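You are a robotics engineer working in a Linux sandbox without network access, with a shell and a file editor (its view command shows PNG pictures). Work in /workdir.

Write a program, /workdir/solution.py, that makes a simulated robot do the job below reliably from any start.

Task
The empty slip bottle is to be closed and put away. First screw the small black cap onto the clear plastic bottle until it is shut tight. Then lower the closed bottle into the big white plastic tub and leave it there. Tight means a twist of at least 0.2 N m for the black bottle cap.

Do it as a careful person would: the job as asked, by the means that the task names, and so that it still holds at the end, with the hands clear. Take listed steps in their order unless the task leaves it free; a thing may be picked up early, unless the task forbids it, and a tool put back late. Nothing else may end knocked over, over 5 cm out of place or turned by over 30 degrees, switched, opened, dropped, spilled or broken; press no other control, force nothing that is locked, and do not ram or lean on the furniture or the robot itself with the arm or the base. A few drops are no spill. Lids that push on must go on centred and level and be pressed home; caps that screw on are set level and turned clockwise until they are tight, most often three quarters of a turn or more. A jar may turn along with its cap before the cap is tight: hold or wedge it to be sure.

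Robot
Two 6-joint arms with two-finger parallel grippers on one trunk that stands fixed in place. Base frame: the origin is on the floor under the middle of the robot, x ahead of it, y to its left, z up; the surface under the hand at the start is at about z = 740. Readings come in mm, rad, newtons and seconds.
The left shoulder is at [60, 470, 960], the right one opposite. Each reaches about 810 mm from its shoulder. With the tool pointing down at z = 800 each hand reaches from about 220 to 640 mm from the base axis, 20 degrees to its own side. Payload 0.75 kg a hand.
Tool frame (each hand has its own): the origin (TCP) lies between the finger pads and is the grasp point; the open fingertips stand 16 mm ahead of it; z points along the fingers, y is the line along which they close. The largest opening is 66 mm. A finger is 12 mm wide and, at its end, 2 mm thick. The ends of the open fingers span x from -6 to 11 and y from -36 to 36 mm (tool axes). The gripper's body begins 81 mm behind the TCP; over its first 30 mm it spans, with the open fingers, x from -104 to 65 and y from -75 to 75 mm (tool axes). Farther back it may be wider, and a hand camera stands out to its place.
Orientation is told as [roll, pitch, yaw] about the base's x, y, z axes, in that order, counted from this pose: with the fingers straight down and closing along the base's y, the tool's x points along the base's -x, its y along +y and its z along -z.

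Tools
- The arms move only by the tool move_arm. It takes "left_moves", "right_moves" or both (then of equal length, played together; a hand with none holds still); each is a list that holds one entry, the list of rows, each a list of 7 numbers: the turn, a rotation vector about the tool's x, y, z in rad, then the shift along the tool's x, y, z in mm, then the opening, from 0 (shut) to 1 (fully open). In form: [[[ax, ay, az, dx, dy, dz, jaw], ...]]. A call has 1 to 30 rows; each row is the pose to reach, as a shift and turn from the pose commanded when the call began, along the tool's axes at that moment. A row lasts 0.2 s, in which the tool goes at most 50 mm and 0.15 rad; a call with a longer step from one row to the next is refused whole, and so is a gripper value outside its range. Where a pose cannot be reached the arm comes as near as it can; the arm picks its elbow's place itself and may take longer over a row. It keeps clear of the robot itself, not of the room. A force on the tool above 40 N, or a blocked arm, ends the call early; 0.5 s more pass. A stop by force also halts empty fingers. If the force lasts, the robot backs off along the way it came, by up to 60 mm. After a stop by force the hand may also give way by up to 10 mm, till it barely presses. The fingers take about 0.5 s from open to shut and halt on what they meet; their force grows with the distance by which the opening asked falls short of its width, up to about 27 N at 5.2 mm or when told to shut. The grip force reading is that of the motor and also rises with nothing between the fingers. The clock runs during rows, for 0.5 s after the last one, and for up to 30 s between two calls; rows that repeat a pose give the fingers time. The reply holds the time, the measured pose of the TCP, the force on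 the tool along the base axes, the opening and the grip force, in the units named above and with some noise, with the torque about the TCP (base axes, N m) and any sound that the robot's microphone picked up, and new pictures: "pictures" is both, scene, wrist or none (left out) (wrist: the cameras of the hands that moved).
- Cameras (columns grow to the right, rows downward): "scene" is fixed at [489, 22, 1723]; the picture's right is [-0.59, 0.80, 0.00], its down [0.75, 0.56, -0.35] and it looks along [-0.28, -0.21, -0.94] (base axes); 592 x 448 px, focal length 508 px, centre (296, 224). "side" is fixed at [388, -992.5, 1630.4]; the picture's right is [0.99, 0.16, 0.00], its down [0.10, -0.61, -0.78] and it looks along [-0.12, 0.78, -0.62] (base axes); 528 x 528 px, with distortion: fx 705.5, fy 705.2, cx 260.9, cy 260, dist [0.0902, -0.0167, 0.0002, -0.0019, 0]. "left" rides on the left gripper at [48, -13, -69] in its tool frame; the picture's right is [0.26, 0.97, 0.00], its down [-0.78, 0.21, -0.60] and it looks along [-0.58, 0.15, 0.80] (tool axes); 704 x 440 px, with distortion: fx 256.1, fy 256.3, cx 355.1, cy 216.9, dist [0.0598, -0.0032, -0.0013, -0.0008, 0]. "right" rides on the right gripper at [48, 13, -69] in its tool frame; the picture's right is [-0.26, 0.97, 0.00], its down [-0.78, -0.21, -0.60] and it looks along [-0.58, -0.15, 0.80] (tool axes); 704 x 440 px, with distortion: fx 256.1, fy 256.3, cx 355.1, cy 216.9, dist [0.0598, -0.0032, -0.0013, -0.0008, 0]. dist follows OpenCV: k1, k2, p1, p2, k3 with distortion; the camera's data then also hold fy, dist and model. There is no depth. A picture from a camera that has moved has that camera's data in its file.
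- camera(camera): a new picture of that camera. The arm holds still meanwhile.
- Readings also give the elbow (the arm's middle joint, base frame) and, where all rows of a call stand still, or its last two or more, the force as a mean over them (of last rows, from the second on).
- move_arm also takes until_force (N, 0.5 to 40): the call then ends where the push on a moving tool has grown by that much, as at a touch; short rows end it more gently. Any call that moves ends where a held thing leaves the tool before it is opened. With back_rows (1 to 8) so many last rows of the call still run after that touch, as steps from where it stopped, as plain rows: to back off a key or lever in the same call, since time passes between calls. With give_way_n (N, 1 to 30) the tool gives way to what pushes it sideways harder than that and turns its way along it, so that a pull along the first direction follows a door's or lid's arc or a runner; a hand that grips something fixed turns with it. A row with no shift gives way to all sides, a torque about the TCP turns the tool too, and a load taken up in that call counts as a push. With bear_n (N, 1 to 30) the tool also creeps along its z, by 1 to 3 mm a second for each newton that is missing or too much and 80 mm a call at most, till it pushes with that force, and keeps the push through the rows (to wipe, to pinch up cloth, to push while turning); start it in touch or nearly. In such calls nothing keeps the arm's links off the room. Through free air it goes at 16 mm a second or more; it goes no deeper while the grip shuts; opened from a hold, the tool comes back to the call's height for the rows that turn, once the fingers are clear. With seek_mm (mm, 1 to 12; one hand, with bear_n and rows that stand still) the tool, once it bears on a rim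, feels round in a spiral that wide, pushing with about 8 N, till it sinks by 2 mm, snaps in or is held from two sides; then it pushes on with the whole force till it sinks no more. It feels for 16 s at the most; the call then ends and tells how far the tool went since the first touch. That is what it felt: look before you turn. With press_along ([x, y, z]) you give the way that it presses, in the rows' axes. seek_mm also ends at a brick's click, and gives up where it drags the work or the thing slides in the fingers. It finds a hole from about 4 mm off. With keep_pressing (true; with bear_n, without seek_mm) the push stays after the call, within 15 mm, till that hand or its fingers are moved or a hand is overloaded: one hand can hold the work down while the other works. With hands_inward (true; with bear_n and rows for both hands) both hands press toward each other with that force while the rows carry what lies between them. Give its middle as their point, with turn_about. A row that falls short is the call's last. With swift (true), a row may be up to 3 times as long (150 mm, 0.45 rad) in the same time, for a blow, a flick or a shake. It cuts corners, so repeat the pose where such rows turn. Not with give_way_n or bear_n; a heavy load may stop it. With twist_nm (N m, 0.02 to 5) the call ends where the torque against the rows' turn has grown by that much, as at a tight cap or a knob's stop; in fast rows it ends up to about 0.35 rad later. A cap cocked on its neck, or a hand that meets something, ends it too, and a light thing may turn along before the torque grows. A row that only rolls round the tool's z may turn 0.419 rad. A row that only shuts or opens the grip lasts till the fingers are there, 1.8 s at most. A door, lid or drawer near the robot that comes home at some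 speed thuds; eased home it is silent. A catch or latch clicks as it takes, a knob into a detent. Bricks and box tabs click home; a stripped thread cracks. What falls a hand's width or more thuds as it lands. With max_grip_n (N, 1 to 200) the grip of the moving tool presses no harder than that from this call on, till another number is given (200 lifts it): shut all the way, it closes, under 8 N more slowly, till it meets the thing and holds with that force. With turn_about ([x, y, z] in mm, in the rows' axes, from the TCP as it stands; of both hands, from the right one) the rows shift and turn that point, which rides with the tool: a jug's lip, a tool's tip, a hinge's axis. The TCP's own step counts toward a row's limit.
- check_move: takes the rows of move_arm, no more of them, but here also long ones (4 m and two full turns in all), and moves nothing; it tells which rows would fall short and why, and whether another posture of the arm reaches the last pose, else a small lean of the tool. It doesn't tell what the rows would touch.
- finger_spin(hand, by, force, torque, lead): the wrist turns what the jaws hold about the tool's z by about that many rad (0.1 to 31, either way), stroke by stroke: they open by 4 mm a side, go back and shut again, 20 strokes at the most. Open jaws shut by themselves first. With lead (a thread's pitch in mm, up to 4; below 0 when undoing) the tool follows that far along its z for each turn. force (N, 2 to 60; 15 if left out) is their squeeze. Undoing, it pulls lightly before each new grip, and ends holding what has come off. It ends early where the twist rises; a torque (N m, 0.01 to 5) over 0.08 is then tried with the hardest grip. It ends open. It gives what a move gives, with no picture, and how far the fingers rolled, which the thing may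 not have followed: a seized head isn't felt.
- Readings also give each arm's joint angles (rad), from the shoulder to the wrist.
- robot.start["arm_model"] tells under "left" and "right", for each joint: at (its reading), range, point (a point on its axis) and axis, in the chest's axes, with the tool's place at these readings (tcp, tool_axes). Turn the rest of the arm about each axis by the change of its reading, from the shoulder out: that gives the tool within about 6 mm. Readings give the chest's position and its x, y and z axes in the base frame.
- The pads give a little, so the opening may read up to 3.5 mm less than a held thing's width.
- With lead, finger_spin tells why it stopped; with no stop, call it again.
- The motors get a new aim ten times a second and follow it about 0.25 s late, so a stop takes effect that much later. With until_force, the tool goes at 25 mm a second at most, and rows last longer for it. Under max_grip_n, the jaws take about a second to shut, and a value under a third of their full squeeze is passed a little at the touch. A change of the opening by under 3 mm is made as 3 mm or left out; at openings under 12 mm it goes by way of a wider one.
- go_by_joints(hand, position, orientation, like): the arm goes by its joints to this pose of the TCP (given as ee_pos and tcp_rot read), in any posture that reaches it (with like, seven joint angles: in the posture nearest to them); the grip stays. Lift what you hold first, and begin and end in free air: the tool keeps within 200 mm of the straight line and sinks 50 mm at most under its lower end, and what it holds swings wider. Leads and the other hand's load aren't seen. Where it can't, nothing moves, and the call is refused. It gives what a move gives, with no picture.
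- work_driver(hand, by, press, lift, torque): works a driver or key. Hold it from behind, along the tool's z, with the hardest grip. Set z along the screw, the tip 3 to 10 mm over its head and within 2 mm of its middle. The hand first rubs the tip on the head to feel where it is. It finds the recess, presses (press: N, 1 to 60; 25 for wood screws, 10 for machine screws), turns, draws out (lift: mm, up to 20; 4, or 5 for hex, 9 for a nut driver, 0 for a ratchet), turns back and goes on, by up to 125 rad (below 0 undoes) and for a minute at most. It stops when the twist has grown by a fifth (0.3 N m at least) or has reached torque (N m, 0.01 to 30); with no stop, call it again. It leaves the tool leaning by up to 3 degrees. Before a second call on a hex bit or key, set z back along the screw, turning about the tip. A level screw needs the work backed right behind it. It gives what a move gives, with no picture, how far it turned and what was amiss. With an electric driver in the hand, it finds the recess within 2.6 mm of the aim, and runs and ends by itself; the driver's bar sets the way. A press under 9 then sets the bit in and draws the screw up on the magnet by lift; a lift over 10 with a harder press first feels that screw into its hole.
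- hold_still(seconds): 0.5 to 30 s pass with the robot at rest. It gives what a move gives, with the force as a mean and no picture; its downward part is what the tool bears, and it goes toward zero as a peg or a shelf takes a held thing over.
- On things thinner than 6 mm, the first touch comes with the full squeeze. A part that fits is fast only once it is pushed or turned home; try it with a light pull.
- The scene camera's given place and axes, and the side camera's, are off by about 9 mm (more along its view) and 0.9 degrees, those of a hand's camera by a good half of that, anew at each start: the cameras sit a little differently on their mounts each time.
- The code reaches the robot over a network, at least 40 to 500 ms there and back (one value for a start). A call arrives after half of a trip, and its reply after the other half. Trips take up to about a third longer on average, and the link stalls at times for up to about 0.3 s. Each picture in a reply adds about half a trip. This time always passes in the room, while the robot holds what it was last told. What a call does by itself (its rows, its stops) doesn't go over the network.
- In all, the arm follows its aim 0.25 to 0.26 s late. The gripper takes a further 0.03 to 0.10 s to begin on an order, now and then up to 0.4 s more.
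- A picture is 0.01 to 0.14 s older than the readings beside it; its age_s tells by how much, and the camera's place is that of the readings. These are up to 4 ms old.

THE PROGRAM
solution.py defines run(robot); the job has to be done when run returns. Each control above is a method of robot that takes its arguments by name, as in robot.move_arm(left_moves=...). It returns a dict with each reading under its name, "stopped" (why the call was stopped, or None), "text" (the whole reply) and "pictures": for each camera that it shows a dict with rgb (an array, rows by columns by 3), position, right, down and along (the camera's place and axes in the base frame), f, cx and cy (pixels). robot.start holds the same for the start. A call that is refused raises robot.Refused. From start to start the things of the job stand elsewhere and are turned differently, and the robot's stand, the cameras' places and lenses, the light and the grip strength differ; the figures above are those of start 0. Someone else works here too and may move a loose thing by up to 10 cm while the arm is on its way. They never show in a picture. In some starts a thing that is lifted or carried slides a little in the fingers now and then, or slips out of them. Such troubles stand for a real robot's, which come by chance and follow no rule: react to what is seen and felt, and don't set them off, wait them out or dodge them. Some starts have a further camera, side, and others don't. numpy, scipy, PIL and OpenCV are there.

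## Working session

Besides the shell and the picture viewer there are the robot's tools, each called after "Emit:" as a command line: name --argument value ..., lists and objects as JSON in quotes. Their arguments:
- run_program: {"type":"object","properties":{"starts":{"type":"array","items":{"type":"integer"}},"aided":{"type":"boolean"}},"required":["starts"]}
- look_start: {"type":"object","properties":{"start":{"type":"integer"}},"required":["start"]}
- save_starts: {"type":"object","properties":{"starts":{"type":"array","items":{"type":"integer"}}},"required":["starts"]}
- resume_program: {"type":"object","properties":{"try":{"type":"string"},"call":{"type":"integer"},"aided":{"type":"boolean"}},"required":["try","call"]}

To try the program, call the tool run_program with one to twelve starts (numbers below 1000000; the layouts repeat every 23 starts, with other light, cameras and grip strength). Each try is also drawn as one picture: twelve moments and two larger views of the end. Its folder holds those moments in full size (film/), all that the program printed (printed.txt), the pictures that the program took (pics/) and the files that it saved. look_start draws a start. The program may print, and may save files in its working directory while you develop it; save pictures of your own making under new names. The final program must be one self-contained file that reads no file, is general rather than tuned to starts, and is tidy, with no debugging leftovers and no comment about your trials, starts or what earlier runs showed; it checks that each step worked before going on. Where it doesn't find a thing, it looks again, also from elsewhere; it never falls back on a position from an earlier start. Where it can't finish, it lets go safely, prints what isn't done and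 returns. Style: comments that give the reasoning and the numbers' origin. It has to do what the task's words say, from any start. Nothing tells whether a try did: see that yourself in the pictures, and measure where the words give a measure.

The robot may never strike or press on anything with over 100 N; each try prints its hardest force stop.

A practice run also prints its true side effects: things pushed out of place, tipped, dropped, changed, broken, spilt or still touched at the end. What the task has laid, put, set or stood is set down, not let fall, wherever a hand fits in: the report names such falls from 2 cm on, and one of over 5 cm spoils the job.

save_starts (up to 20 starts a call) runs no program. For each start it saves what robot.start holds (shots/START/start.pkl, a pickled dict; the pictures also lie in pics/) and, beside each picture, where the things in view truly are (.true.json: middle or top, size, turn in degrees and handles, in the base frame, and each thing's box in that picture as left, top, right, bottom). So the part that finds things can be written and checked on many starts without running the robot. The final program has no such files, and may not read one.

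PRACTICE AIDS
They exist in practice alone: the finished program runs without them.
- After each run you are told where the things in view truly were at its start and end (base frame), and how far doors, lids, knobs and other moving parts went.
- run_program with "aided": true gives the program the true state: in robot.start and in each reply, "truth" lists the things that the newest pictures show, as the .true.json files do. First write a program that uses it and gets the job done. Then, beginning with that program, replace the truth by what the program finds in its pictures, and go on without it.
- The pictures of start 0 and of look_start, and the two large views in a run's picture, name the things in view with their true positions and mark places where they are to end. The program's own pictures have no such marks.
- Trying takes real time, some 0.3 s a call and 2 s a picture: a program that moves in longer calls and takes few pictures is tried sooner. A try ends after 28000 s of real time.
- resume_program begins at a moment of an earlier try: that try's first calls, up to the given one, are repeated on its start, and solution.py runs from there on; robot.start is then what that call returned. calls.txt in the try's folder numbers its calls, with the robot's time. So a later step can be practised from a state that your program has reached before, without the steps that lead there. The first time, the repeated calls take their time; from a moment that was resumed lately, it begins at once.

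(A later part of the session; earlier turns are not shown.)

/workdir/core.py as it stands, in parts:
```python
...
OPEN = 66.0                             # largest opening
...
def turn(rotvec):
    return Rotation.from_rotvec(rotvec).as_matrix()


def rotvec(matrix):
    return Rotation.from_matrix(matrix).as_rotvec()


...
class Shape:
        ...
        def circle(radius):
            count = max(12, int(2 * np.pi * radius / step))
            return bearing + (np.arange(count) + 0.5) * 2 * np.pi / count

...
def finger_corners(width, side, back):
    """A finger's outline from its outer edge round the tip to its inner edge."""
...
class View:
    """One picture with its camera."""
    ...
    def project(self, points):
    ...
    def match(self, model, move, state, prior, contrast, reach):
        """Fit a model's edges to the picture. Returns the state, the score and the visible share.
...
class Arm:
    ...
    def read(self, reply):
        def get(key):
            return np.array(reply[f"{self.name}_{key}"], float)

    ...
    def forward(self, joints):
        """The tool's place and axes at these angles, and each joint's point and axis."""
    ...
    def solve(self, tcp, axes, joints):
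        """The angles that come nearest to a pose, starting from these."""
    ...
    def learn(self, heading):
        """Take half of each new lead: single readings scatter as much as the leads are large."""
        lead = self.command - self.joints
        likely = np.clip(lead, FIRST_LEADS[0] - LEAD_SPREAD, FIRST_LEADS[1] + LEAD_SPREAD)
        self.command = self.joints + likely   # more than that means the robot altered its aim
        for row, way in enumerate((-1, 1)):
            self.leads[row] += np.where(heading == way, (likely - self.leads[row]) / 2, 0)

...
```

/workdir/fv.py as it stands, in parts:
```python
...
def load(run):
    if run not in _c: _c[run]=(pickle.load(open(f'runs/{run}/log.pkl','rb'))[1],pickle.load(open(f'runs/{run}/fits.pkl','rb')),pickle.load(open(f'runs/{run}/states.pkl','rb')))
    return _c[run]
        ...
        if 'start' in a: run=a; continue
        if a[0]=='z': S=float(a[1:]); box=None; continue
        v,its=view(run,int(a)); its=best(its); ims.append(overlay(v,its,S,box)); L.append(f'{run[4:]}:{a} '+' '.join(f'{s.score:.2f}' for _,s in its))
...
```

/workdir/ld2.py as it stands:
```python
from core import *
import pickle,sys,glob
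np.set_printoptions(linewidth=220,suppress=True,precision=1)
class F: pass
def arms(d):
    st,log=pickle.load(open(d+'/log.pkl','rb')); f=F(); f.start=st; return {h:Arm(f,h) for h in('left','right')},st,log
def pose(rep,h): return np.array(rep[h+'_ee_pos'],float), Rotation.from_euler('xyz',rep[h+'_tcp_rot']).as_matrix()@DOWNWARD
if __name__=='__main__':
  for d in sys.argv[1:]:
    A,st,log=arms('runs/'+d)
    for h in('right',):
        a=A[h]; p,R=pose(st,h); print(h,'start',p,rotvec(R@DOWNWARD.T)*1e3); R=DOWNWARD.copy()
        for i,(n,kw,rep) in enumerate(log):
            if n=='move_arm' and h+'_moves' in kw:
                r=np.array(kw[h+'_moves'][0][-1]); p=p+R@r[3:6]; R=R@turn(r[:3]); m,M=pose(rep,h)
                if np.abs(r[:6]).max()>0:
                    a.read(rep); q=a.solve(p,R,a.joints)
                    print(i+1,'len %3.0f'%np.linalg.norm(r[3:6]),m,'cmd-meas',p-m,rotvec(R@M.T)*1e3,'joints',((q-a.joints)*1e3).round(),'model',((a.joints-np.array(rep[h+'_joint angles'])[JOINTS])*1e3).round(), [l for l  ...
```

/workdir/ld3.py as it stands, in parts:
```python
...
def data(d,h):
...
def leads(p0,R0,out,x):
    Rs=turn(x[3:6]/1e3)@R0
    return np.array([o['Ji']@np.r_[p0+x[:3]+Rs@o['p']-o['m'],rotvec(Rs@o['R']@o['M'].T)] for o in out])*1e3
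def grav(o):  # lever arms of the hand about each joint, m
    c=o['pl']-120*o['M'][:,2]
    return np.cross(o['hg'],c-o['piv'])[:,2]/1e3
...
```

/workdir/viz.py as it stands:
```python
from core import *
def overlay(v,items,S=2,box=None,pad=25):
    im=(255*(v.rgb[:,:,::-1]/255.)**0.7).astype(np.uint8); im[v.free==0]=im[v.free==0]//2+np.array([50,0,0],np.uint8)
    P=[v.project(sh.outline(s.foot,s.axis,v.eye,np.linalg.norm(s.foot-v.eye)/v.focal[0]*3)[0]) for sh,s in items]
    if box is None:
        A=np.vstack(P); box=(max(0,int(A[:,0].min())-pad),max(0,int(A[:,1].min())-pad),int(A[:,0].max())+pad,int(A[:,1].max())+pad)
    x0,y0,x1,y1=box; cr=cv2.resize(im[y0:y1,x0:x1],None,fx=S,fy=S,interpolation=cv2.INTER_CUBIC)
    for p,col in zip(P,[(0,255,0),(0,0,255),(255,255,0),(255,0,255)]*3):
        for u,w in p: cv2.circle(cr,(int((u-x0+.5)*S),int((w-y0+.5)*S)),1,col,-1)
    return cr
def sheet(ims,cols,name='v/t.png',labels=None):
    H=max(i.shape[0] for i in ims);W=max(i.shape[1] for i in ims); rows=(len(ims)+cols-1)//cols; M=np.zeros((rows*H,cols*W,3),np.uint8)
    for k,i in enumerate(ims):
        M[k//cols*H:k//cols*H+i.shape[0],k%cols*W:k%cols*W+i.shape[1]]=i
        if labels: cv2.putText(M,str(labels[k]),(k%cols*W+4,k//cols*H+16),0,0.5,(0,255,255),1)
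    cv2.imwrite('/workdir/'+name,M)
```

```bash
cd /workdir && cat > ld4.py <<'EOF'
from ld3 import *
np.set_printoptions(precision=2)
DS=[]
for d in sorted(glob.glob('runs/014_start*')):
    A,st,log=arms(d)
    for h in('left','right'):
        p0,R0,out=data(d,h)
        if len(out)<12: continue
        a=A[h]; pl,M,piv,hg=a.forward(a.joints); J0=np.c_[np.cross(hg,pl-piv),hg].T
        DS.append((p0,R0,out,J0,grav(dict(pl=pl,M=M,piv=piv,hg=hg)),np.array([o['H'] for o in out]),np.array([grav(o) for o in out])))
def resid(x,ds):
    p0,R0,out,J0,g0,H,G=ds; l0=x[:6]+g0*x[12:18]; e=J0@l0; 
    return (leads(p0,R0,out,np.r_[e[:3]/1e3,e[3:]])-H*x[6:12]-G*x[12:18])
mask=np.array([0,1,1,0,1,0, 1,1,1,1,1,1, 0,1,1,0,0,0.])
s=least_squares(lambda x:np.r_[np.concatenate([(resid(x*mask,ds)*(ds[5]!=0)).ravel() for ds in DS]),x*1e-3],np.zeros(18),loss='soft_l1',f_scale=4); x=s.x*mask
print('init',x[:6],'fric',x[6:12],'grav',x[12:18],'g0',DS[0][4],DS[1][4])
R=[resid(x,ds) for ds in DS]
def ev(gb,gf):
    E=[];C=[]
    for r,ds in zip(R,DS):
        b=np.zeros(6);f=np.zeros(6)
        for e,H,o in zip(r,ds[5],ds[2]):
            m=H!=0; e=(e-b-f*H)*m; E.append(np.where(m,e,np.nan)); C.append(np.linalg.inv(o['Ji'])@e/1e3)
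            e=np.clip(e,-10,10); b+=gb*e; f+=gf*e*H
    C=np.array(C); return np.sqrt(np.nanmean(np.array(E)**2,0)),np.sqrt((C[:,:3]**2).mean(0)),np.sqrt((C[:,3:]**2).mean(0))*1e3
for gb in(0,.1,.2,.35):
    for gf in(0,.1,.2): print(gb,gf,*ev(gb,gf))
# dependence on move size
E=np.concatenate([r*ds[5] for r,ds in zip(R,DS)]);dq=np.concatenate([[abs(o['dq']) for o in ds[2]] for ds in DS]);H=np.concatenate([ds[5] for ds in DS])
for lo,hi in((.004,.01),(.01,.03),(.03,.1),(.1,.3),(.3,9)):
    m=(dq>lo)&(dq<=hi)&(H!=0); print(lo,hi,np.array([E[m[:,j],j].mean() for j in range(6)]),np.array([E[m[:,j],j].std() for j in range(6)]),m.sum(0))
G=np.concatenate([ds[6] for ds in DS])
for j in(1,2):
  for sg in(-1,1):
    m=H[:,j]==sg; print(j,sg,np.polyfit(G[m,j],E[m,j]*sg,1))
EOF
OMP_NUM_THREADS=1 python3 ld4.py
```

```text
init [ 0.    6.75 -0.58 -0.    0.58  0.  ] fric [ 2.37 20.14  6.37  1.87  3.21  2.93] grav [ 0.   51.57 22.05  0.    0.    0.  ] g0 [-0.   -0.46 -0.29  0.    0.   -0.  ] [ 0.   -0.38 -0.29  0.    0.   -0.  ]
0 0 [2.28 5.44 5.52 2.74 4.51 3.59] [0.78 0.74 1.62] [3.14 4.39 2.42]
0 0.1 [2.32 5.28 5.42 2.8  4.49 3.64] [0.78 0.76 1.57] [3.15 4.29 2.45]
0 0.2 [2.37 5.3  5.5  2.89 4.6  3.72] [0.82 0.79 1.65] [3.34 4.35 2.53]
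0.1 0 [2.27 5.46 5.45 2.68 4.34 3.62] [0.76 0.72 1.68] [3.21 4.4  2.42]
0.1 0.1 [2.33 5.27 5.36 2.74 4.33 3.68] [0.76 0.74 1.6 ] [3.19 4.26 2.43]
0.1 0.2 [2.39 5.28 5.44 2.82 4.43 3.76] [0.79 0.77 1.67] [3.38 4.32 2.5 ]
0.2 0 [2.31 5.57 5.53 2.72 4.42 3.68] [0.77 0.73 1.75] [3.33 4.49 2.46]
0.2 0.1 [2.38 5.37 5.45 2.78 4.4  3.74] [0.77 0.75 1.67] [3.31 4.33 2.47]
0.2 0.2 [2.45 5.39 5.54 2.87 4.51 3.82] [0.8  0.78 1.74] [3.5  4.39 2.54]
0.35 0 [2.4  5.76 5.69 2.81 4.59 3.8 ] [0.8  0.76 1.87] [3.54 4.65 2.56]
0.35 0.1 [2.47 5.55 5.61 2.88 4.57 3.85] [0.8  0.77 1.77] [3.49 4.47 2.58]
0.35 0.2 [2.55 5.59 5.72 2.98 4.7  3.92] [0.83 0.81 1.85] [3.7  4.53 2.65]
0.004 0.01 [-0.49  1.59  1.18  0.06  0.93  0.85] [1.76 4.   5.03 3.1  2.34 2.79] [61 46 10 80  6 48]
0.01 0.03 [ 0.12  2.37  0.1  -0.45  0.19 -0.71] [1.89 3.61 4.74 2.28 4.95 3.58] [ 46  94  86 110  71 102]
0.03 0.1 [ 0.22  0.46 -1.34  1.42 -0.31 -0.55] [1.89 3.39 5.92 2.64 4.56 3.29] [ 34 110 170  41 181  75]
0.1 0.3 [ 0.15 -0.87  0.58 -0.06 -0.02  0.34] [2.35 4.77 5.22 2.55 4.39 3.36] [ 53  85 101   3 167  19]
0.3 9 [ 0.27 -5.07  1.18   nan  0.06  0.86] [2.8  6.6  5.32  nan 4.21 4.08] [ 81 101 102   0  55  72]
1 -1 [47.58 21.59]
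1 1 [-26.37 -12.39]
2 -1 [-3.74 -1.09]
2 1 [-34.35 -10.09]/workdir/ld4.py:31: RuntimeWarning: Mean of empty slice.
  m=(dq>lo)&(dq<=hi)&(H!=0); print(lo,hi,np.array([E[m[:,j],j].mean() for j in range(6)]),np.array([E[m[:,j],j].std() for j in range(6)]),m.sum(0))
numpy/_core/_methods.py:144: RuntimeWarning: invalid value encountered in scalar divide
  ret = ret.dtype.type(ret / rcount)
numpy/_core/_methods.py:222: RuntimeWarning: Degrees of freedom <= 0 for slice
  ret = _var(a, axis=axis, dtype=dtype, out=out, ddof=ddof,
numpy/_core/_methods.py:180: RuntimeWarning: invalid value encountered in divide
  arrmean = um.true_divide(arrmean, div, out=arrmean,
numpy/_core/_methods.py:214: RuntimeWarning: invalid value encountered in scalar divide
  ret = ret.dtype.type(ret / rcount)
```

```bash
cd /workdir && cat > ld5.py <<'EOF'
from ld3 import *
np.set_printoptions(precision=2)
DS=[]
for d in sorted(glob.glob('runs/014_start*')):
    A,st,log=arms(d)
    for h in('left','right'):
        p0,R0,out=data(d,h)
        if len(out)<12: continue
        a=A[h]; pl,M,piv,hg=a.forward(a.joints); J0=np.c_[np.cross(hg,pl-piv),hg].T
        H=np.array([o['H']*(abs(o['dq'])<.3) for o in out])
        DS.append((p0,R0,out,J0,grav(dict(pl=pl,M=M,piv=piv,hg=hg)),H,np.array([grav(o) for o in out])))
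def model(x,H,G): return H*(x[6:12]-x[18:24]*G)+G*x[12:18]
def resid(x,ds):
    p0,R0,out,J0,g0,H,G=ds; e=J0@model(x,x[:6],g0); 
    return leads(p0,R0,out,np.r_[e[:3]/1e3,e[3:]])-model(x,H,G)
mask=np.array([0,1,1,0,0,0, 1,1,1,1,1,1, 0,1,1,0,0,0., 0,1,1,0,0,0])
s=least_squares(lambda x:np.r_[np.concatenate([(resid(x*mask,ds)*(ds[5]!=0)).ravel() for ds in DS]),x*1e-3],np.ones(24),loss='soft_l1',f_scale=4); x=s.x*mask
print(x.reshape(4,6))
C=np.array([np.linalg.inv(o['Ji'])@(e*(H!=0))/1e3 for ds in DS for e,H,o in zip(resid(x,ds),ds[5],ds[2]) if abs(o['dq']).max()<.3]); print(C.mean(0),C.std(0))
for d in('runs/014_start4','runs/014_start8','runs/014_start9'):
    A,st,log=arms(d); a=A['left']; L={l[0]:l for l in pickle.load(open(d+'/learn.pkl','rb')) if l[1]=='left'}; p=None
    for i,(n,kw,rep) in enumerate(log):
        if n=='move_arm' and 'left_moves' in kw:
            a.read(rep); m,M=pose(rep,'left')
            if rep['stopped']: p,R=m,M; print(d,i+1,rep['stopped'],kw['left_moves'][0][-1],log[i-1][2]['left_ft_force']); continue
            if p is None: continue
            r=np.array(kw['left_moves'][0][-1]); p=p+R@r[3:6]; R=R@turn(r[:3])
            if i+1 in L:
                pl,_,piv,hg=a.forward(a.joints); J=np.c_[np.cross(hg,pl-piv),hg].T; H=L[i+1][2]
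                e=(np.linalg.solve(J,np.r_[p-m,rotvec(R@M.T)])*1e3-model(x,H,grav(dict(pl=pl,M=M,piv=piv,hg=hg))))*(H!=0); print('  ',i+1,e.round(),(J@e/1e3)[:3])
EOF
OMP_NUM_THREADS=1 python3 ld5.py | cut -c1-420
```

```text
[[ 0.    0.38  0.01 -0.   -0.   -0.  ]
 [ 2.27  5.03  3.27  1.9   3.18  2.65]
 [ 0.   50.93 24.18 -0.   -0.    0.  ]
 [ 0.   33.53  9.69  0.    0.    0.  ]]
[ 0.02  0.11 -0.08  0.    0.   -0.  ] [0.61 0.69 1.43 0.   0.   0.  ]
runs/014_start4 87 stopped in row 5 (left hand): the force on the tool passed its limit at 40 N (the readings are from after the stop); the commanded pose is now the measured one [-0.01107640723583721, -0.005316845106823875, -0.023964792216377772, -1.632158763328871, 1.6166348868237033, 4.813494707254673, 0.0] [8.3, -12.4, 27.1]
   91 [ 0. 17. 10.  0.  0. -0.] [ -1.7    2.35 -11.99]
   93 [ 4. 20.  1. -0.  5.  5.] [-0.34 -1.07 -6.46]
   99 [ 22.  22.  -5. -14.   8.  20.] [ 1.14 -2.5  -3.53]
runs/014_start8 95 stopped in row 4 (left hand): the force on the tool passed its limit at 40 N (the readings are from after the stop); the commanded pose is now the measured one [-0.00010774109575638735, -0.0020508961998943562, -0.03190148774324794, -0.6932135515485688, 0.3456949178369982, 0.5568666188114223, 0.0] [2.5, -3.6, 27.4]
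   99 [-0. 25.  1.  0.  5. -0.] [ -0.92   1.78 -13.59]
   101 [ 4. 25. -3. -6.  8. 10.] [ -0.13  -0.84 -10.35]
   107 [ 28.  18.   5. -17.   4.  28.] [-0.45 -2.82 -5.49]
runs/014_start9 82 stopped in row 5 (left hand): the force on the tool passed its limit at 40 N (the readings are from after the stop); the commanded pose is now the measured one [-0.006755983979678468, -0.00046039566324539084, -0.015074681779280933, -0.23456926460257924, 2.179077138563257, 5.179098048473069, 0.0] [1.4, -2.4, 24.5]
   87 [-0. 20. 10. -0. -2.  0.] [ -1.39   2.65 -13.67]
   88 [-0. 21.  7. -0. -3.  0.] [ -0.87   1.66 -13.19]
   90 [ 11.  23.  -0. -17.  -1.   6.] [ 1.7  -0.95 -6.83]
   98 [-1. 18.  6.  2.  0. -1.] [ -0.69   1.46 -11.4 ]
   100 [-0. 16. 10. -0. -4.  2.] [ -1.13   2.66 -11.67]
   116 [ 0. 20.  9. -0.  0.  0.] [ -1.67   3.29 -13.06]
   117 [-0. 19. 12.  0. -1. -5.] [ -1.45   2.85 -13.92]
   119 [ 23.  16.   2. -18.   4.  21.] [ 0.49 -1.66 -4.02]
```

```bash
cd /workdir
for d in runs/014_start*; do echo -n "${d:9} "; grep ' load ' $d/printed.txt | python3 -c "
import sys,re
o=[];last=None
for l in sys.stdin:
    m=re.match(r'\s*\[(\d+)\] load (\w+) tool \[(.*?)\] tilt \[(.*?)\] s([\d.]+)',l); f=[float(x) for x in m[3].split()]; t=[float(x) for x in m[4].split()]
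    if m[2]!=last: o.append('|'+m[2])
    last=m[2]; o.append('%.0f,%.0f,%.0f'%(f[0],f[2],t[1]))
print(' '.join(o))"; done; grep -h 'load CAP' runs/014_start*/printed.txt | grep -o ' s0\.[0-9]*' | sort | uniq -c | head -5 | tr '\n' ' '; for d in runs/014_start*; do echo -n "${d:9}:"; grep -c 'load CAP' $d/printed.txt | tr '\n' ' '; done
```

```text
start0 |BOT -1,137,0 -1,137,0 |CAP 0,19,0 0,19,3 0,19,3 0,19,3 0,19,3 -0,19,1 |CLO -2,136,-0 -3,136,-1 -3,135,-1 -4,136,-1 -4,136,-1
start1 |BOT 1,134,-0 1,134,-0 |CAP -0,20,-1 -1,21,3 -1,21,3 -1,21,3 -1,21,3 -1,20,1 |CLO 1,138,0 -2,138,-1 -2,138,-1 -2,139,-0 -3,138,-1
start10 |BOT 0,134,0 0,135,0 |CAP 1,21,-1 1,20,1 1,20,2 1,20,1 1,19,1 1,19,1 |CLO 53,128,24 54,129,24 54,129,25 50,130,23 49,130,23
start12 |BOT 55,121,24 60,118,26 |CAP -0,18,-0 -0,18,2 -0,18,2 -0,18,2 -0,18,2 -0,18,1 |CLO 11,135,5 9,135,4 9,135,4 9,137,5 9,137,4
start13 |BOT -0,135,-0 -0,135,-0 |CAP 1,18,0 2,18,2 2,18,2 2,18,2 2,18,2 1,18,1 |CLO 21,135,10 21,135,10 21,135,10 21,135,10 22,135,10
start2 |CAP -2,20,-0 -1,21,3 -1,21,4 -1,21,4 -1,21,3 -2,21,1 |CLO -0,137,-0 0,138,0 -0,138,-0 -0,138,-0 54,125,24 50,128,23 50,128,23 49,129,22 51,130,24
start4 |CAP -0,20,-5 -1,20,-2 -1,20,-2 -1,20,-2 -1,20,-3 -1,20,-2 |CLO 34,132,15 32,133,14 30,134,13 30,134,13 29,135,13
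start5 |BOT -1,132,-1 -1,132,-1 |CAP 0,19,-4 0,19,-1 0,19,-1 0,19,-2 0,19,-2 0,19,-0 |CLO -0,137,0 -3,136,-1 -2,136,-0 -10,136,-4 -9,136,-4
start6 |BOT 2,135,0 2,135,0 |CAP -1,18,-0 -1,19,3 -1,19,3 -1,19,3 -1,19,3 -1,18,0 |CLO 21,134,10 18,134,9 18,134,9 18,134,9 18,135,9
start7 |BOT 2,132,1 4,136,2 |CAP -1,20,-0 -0,20,3 -0,20,3 -0,20,3 -0,20,3 -1,20,0 |CLO -1,138,0 -1,138,-0 -1,138,-0 -2,138,-0 -3,137,-1
start8 |BOT 12,135,5 12,136,5 |CAP -0,19,0 0,18,4 0,18,4 0,18,4 0,18,4 0,18,1 |CLO 0,137,0 -2,136,-0 -2,136,-1 -7,136,-3 -14,135,-6
start9 |BOT -1,135,-1 -1,135,-1 |CAP 0,21,1 0,21,2 0,21,2 0,21,2 0,21,2 0,20,0 |CLO 13,138,5 11,138,4 11,138,4 10,139,4 10,139,4
      4  s0.72       4  s0.73       2  s0.74       4  s0.75       4  s0.76 start0:6 start1:6 start10:6 start12:6 start13:6 start2:6 start4:6 start5:6 start6:6 start7:6 start8:6 start9:6 
```

```bash
cd /workdir && for d in runs/014_start*; do echo "${d:9} $(grep -B2 -m1 -A0 'sink' <(awk '/set_cap/{f=1} f' $d/printed.txt) | head -2 | sed -e 's/.*load CAP tool/CAP/' -e 's/.*spot BOT \[[^]]*\] tool/BOT/' -e 's/skew.*rel//' | tr '\n' ' ' | cut -c1-220)"; done; python3 fv.py z2 014_start8 122 124 126 131 014_start5 132 134 139 014_start10 151
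```

```text
start0 CAP [ 0.2  0.4 19.1] tilt [-0.4  3.2] s0.94/0.70 w38.0 BOT [  0.9   0.8 152.7] tilt [0.1 0.1] s0.90/0.66  72 bot [257.0, -26.0, 804.0] y-6 t0 cap [258.0, -25.0, 881.0] t3 
start1 CAP [-0.9  0.3 20.6] tilt [-1.2  2.9] s0.83/0.75 w38.6 BOT [ -1.1  -0.3 155. ] tilt [-0.1  0.1] s0.93/0.60  12 bot [313.0, 4.0, 804.0] y21 t0 cap [313.0, 4.0, 881.0] t2 
start10 CAP [ 0.8  0.1 19.4] tilt [-0.4  1.2] s0.75/0.70 w37.9 BOT [  1.5   0.3 153. ] tilt [0.  0.1] s0.93/0.65  93 bot [397.0, 65.0, 804.0] y-82 t0 cap [397.0, 66.0, 880.0] t0 
start12 CAP [-0.4  0.2 17.9] tilt [-1.   2.1] s0.89/0.68 w38.2 BOT [ -1.1  -0.5 152.3] tilt [ 0.  -0.2] s0.90/0.66  46 bot [336.0, 24.0, 804.0] y-3 t0 cap [336.0, 25.0, 881.0] t2 
start13 CAP [ 1.6 -0.  17.9] tilt [-0.3  2.2] s0.76/0.69 w38.7 BOT [  1.7   0.4 152.8] tilt [-0.2  0.1] s0.92/0.70  158 bot [408.0, 95.0, 804.0] y-138 t0 cap [408.0, 95.0, 883.0] t1 
start2 CAP [-1.4  0.1 20.7] tilt [-1.1  3.4] s0.73/0.69 w37.8 BOT [ -2.8  -0.2 156.4] tilt [ 0.1 -0.2] s0.89/0.68  121 bot [494.0, 180.0, 804.0] y-21 t0 cap [494.0, 180.0, 883.0] t3 
start4 CAP [-1.2  0.3 20.1] tilt [ 0.3 -2.7] s0.81/0.72 w38.1 BOT [ -1.3  -1.  154.9] tilt [ 0.4 -0.1] s0.91/0.63  32 bot [384.0, 29.0, 804.0] y-80 t0 cap [384.0, 29.0, 882.0] t4 
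start5 CAP [ 0.4  0.1 19.4] tilt [ 2.3 -1.5] s0.93/0.75 w38.6 BOT [ -1.    1.  152.5] tilt [ 0.1 -0.6] s0.90/0.59  50 bot [254.0, -33.0, 804.0] y19 t0 cap [256.0, -33.0, 880.0] t3 
start6 CAP [-1.   0.5 18.6] tilt [-0.3  2.7] s0.88/0.70 w37.8 BOT [ -1.9  -0.4 153. ] tilt [ 0.3 -0.3] s0.88/0.63  -80 bot [292.0, 23.0, 804.0] y126 t0 cap [292.0, 23.0, 882.0] t3 
start7 CAP [-0.3  0.4 19.8] tilt [-0.8  3.1] s0.91/0.70 w38.0 BOT [  0.8   0.5 153.3] tilt [-0.1  0.1] s0.89/0.63  -66 bot [268.0, -9.0, 804.0] y137 t0 cap [269.0, -7.0, 881.0] t3 
start8 CAP [ 0.3  0.4 18.3] tilt [-0.5  3.6] s0.76/0.70 w38.4 BOT [  0.6   1.3 153.5] tilt [-0.2  0.1] s0.84/0.65  -129 bot [292.0, -16.0, 804.0] y-163 t0 cap [293.0, -15.0, 883.0] t3 
start9 CAP [ 0.5  3.2 20.8] tilt [2.1 2.3] s0.72/0.83 w38.8 BOT [  0.5   1.9 155.1] tilt [ 0.5 -0.2] s0.89/0.64  33 bot [312.0, -1.0, 804.0] y-2 t0 cap [311.0, 0.0, 881.0] t3 
```

View /workdir/v/t.png

```text
read_image /workdir/v/t.png failed: ret.returncode=1, ret.stderr=b'convert: the picture is 1246x5248 pixels; each side may be at most 4096\n'
```

```bash
cd /workdir && sed -i "s/S=float(a\[1:\]); box=None; continue/S=float(a[1:]); box=(235,0,475,290); continue/" fv.py && python3 fv.py z1.5 014_start8 122 124 126 131 014_start5 132 134 139 014_start10 151; grep -h '  cal ' runs/014_start*/printed.txt | awk '{print $2,$NF}' | sort | awk '{printf "%s:%s ",$1,$2}' | cut -c1-700; echo; grep '  cal l' runs/014_start9/printed.txt
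```

```text
l:0.82 l:0.83 l:0.85 l:0.85 l:0.85 l:0.85 l:0.85 l:0.86 l:0.87 l:0.88 l:0.88 l:0.88 l:0.88 l:0.88 l:0.89 l:0.89 l:0.89 l:0.89 l:0.89 l:0.90 l:0.90 l:0.90 l:0.90 l:0.90 l:0.91 l:0.91 l:0.91 l:0.91 l:0.91 l:0.91 l:0.92 l:0.92 l:0.92 l:0.93 l:0.93 l:0.93 l:0.93 l:0.94 l:0.94 l:0.95 l:0.95 l:0.95 l:0.95 l:0.95 l:0.95 l:0.97 l:0.97 l:0.98 r:0.73 r:0.74 r:0.75 r:0.76 r:0.76 r:0.76 r:0.76 r:0.80 r:0.83 r:0.84 r:0.85 r:0.85 r:0.85 r:0.85 r:0.85 r:0.86 r:0.86 r:0.87 r:0.88 r:0.88 r:0.89 r:0.89 r:0.89 r:0.92 r:0.93 r:0.94 r:0.95 r:0.95 r:0.96 r:0.96 r:0.96 r:0.97 r:0.97 r:0.97 r:0.97 r:0.98 r:0.98 r:0.98 r:0.98 r:0.98 r:0.99 r:0.99 r:0.99 r:0.99 r:1.00 

  cal l [ 50.6 -16.  -72.7] 0.90
  cal l [ 48.8 -12.  -66. ] 0.88
  cal l [ 48.8 -12.1 -66. ] 0.88
  cal l [ 48.8 -12.1 -66.1] 0.88
```

View /workdir/v/t.png

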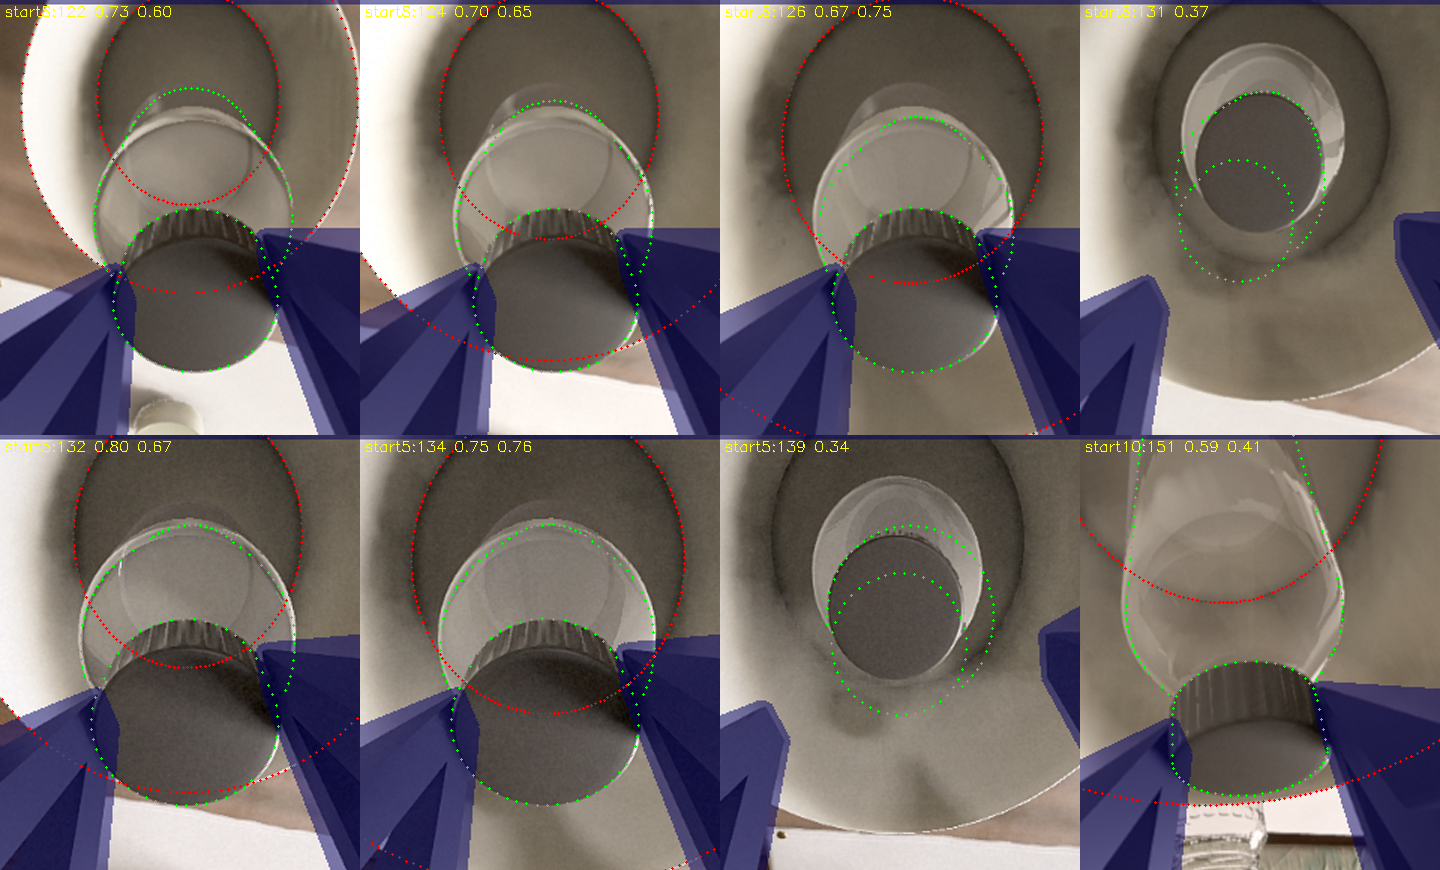

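```bash
cd /workdir && cat > z2.py <<'EOF'
from fv import *
from ld2 import pose
def calpics(run,h,n=4):
    log,F,(base,st)=load(run); out=[]
    for i,(nm,kw,rep) in enumerate(log):
        if nm=='move_arm' and h+'_moves' in kw and kw.get('pictures')=='wrist' and rep[h+'_gripper_width']>65.5:
            v=View(rep['pictures'][h]); p,R=pose(rep,h); v.eye,v.axes=R.T@(v.eye-p),R.T@v.axes; v.lens=st[i+1][h]['lens']; out.append(v)
    return out[:n]
def draw(v,lens,grey=None,S=2,box=(120,120,620,330)):
    import copy; w=copy.copy(v); w.eye,w.axes=lens[:2]
    im=(255*(v.rgb[:,:,::-1]/255.)**0.6).astype(np.uint8) if grey is None else cv2.cvtColor(cv2.normalize(grey,None,0,255,cv2.NORM_MINMAX).astype(np.uint8),cv2.COLOR_GRAY2BGR)
    x0,y0,x1,y1=box; cr=cv2.resize(im[y0:y1,x0:x1],None,fx=S,fy=S,interpolation=cv2.INTER_CUBIC)
    for side in(-1,1):
        c=finger_corners(OPEN,side,45)
        for a,b in zip(c,c[1:]):
            for u,z in w.project(a+np.linspace(0,1,max(3,int(np.linalg.norm(b-a)/2)))[:,None]*(b-a)): cv2.circle(cr,(int((u-x0+.5)*S),int((z-y0+.5)*S)),1,(0,255,0),-1)
    return cr
if __name__=='__main__':
    V=calpics('014_start9','left'); g=np.mean([v.grey for v in V],0)
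    sheet([draw(V[0],V[0].lens,S=1.4),draw(V[1],V[1].lens,S=1.4),draw(V[3],V[3].lens,g,S=1.4),draw(V[3],V[0].lens,g,S=1.4)],2)
EOF
python3 z2.py
```

```text
(no output)
```

View /workdir/v/t.png

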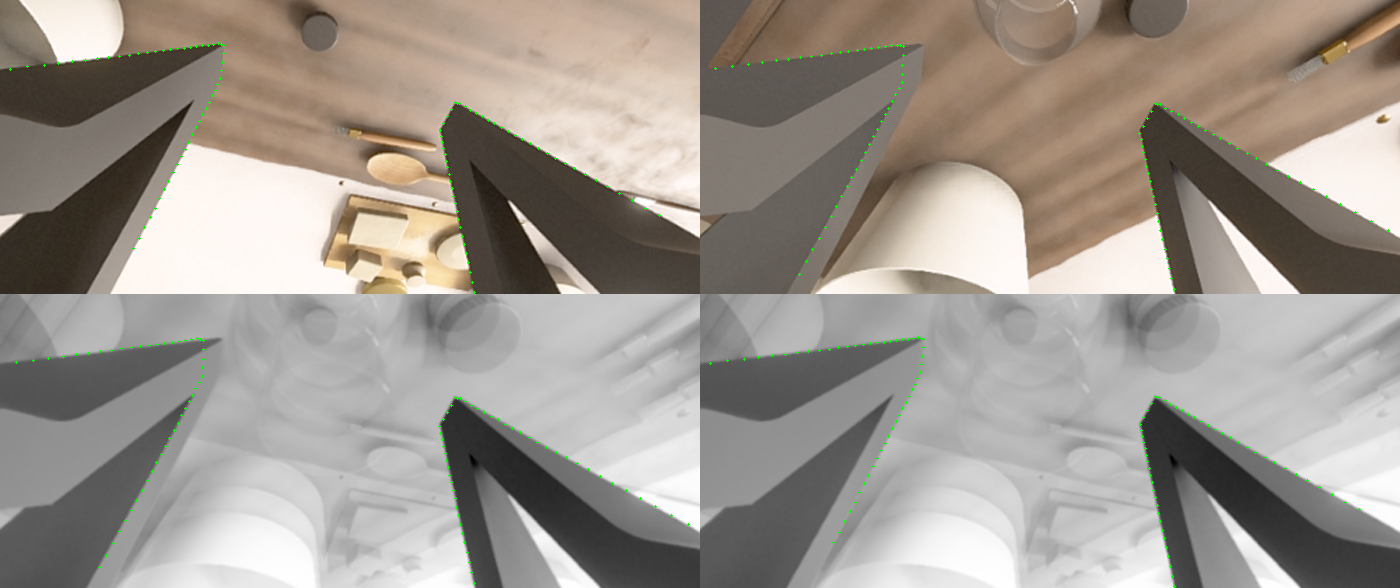

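```bash
cd /workdir; ls; wc -l src/*.py
```

```text
__pycache__
build.py
core.py
crop.py
dev.py
ev1.py
fing.pkl
fing.py
fing2.py
fit0.py
fv.py
geo.py
kin.py
lay.py
ld.py
ld2.py
ld3.py
ld4.py
ld5.py
lib0.py
ls_truth.py
mont.py
old
pics
pool.py
prof.py
runs
rv.py
shots
sm.py
solution.py
src
start0
t1.py
t2.py
tile.py
tw.py
v
viz.py
wrap.py
x1.py
x2.py
x3.py
x4.py
x5.py
x6.py
x_tw.py
z1.py
z2.py
   56 src/a_head.py
  344 src/b_vision.py
  217 src/c_arm.py
  126 src/d_plan.py
  401 src/e_job.py
 1144 total
```

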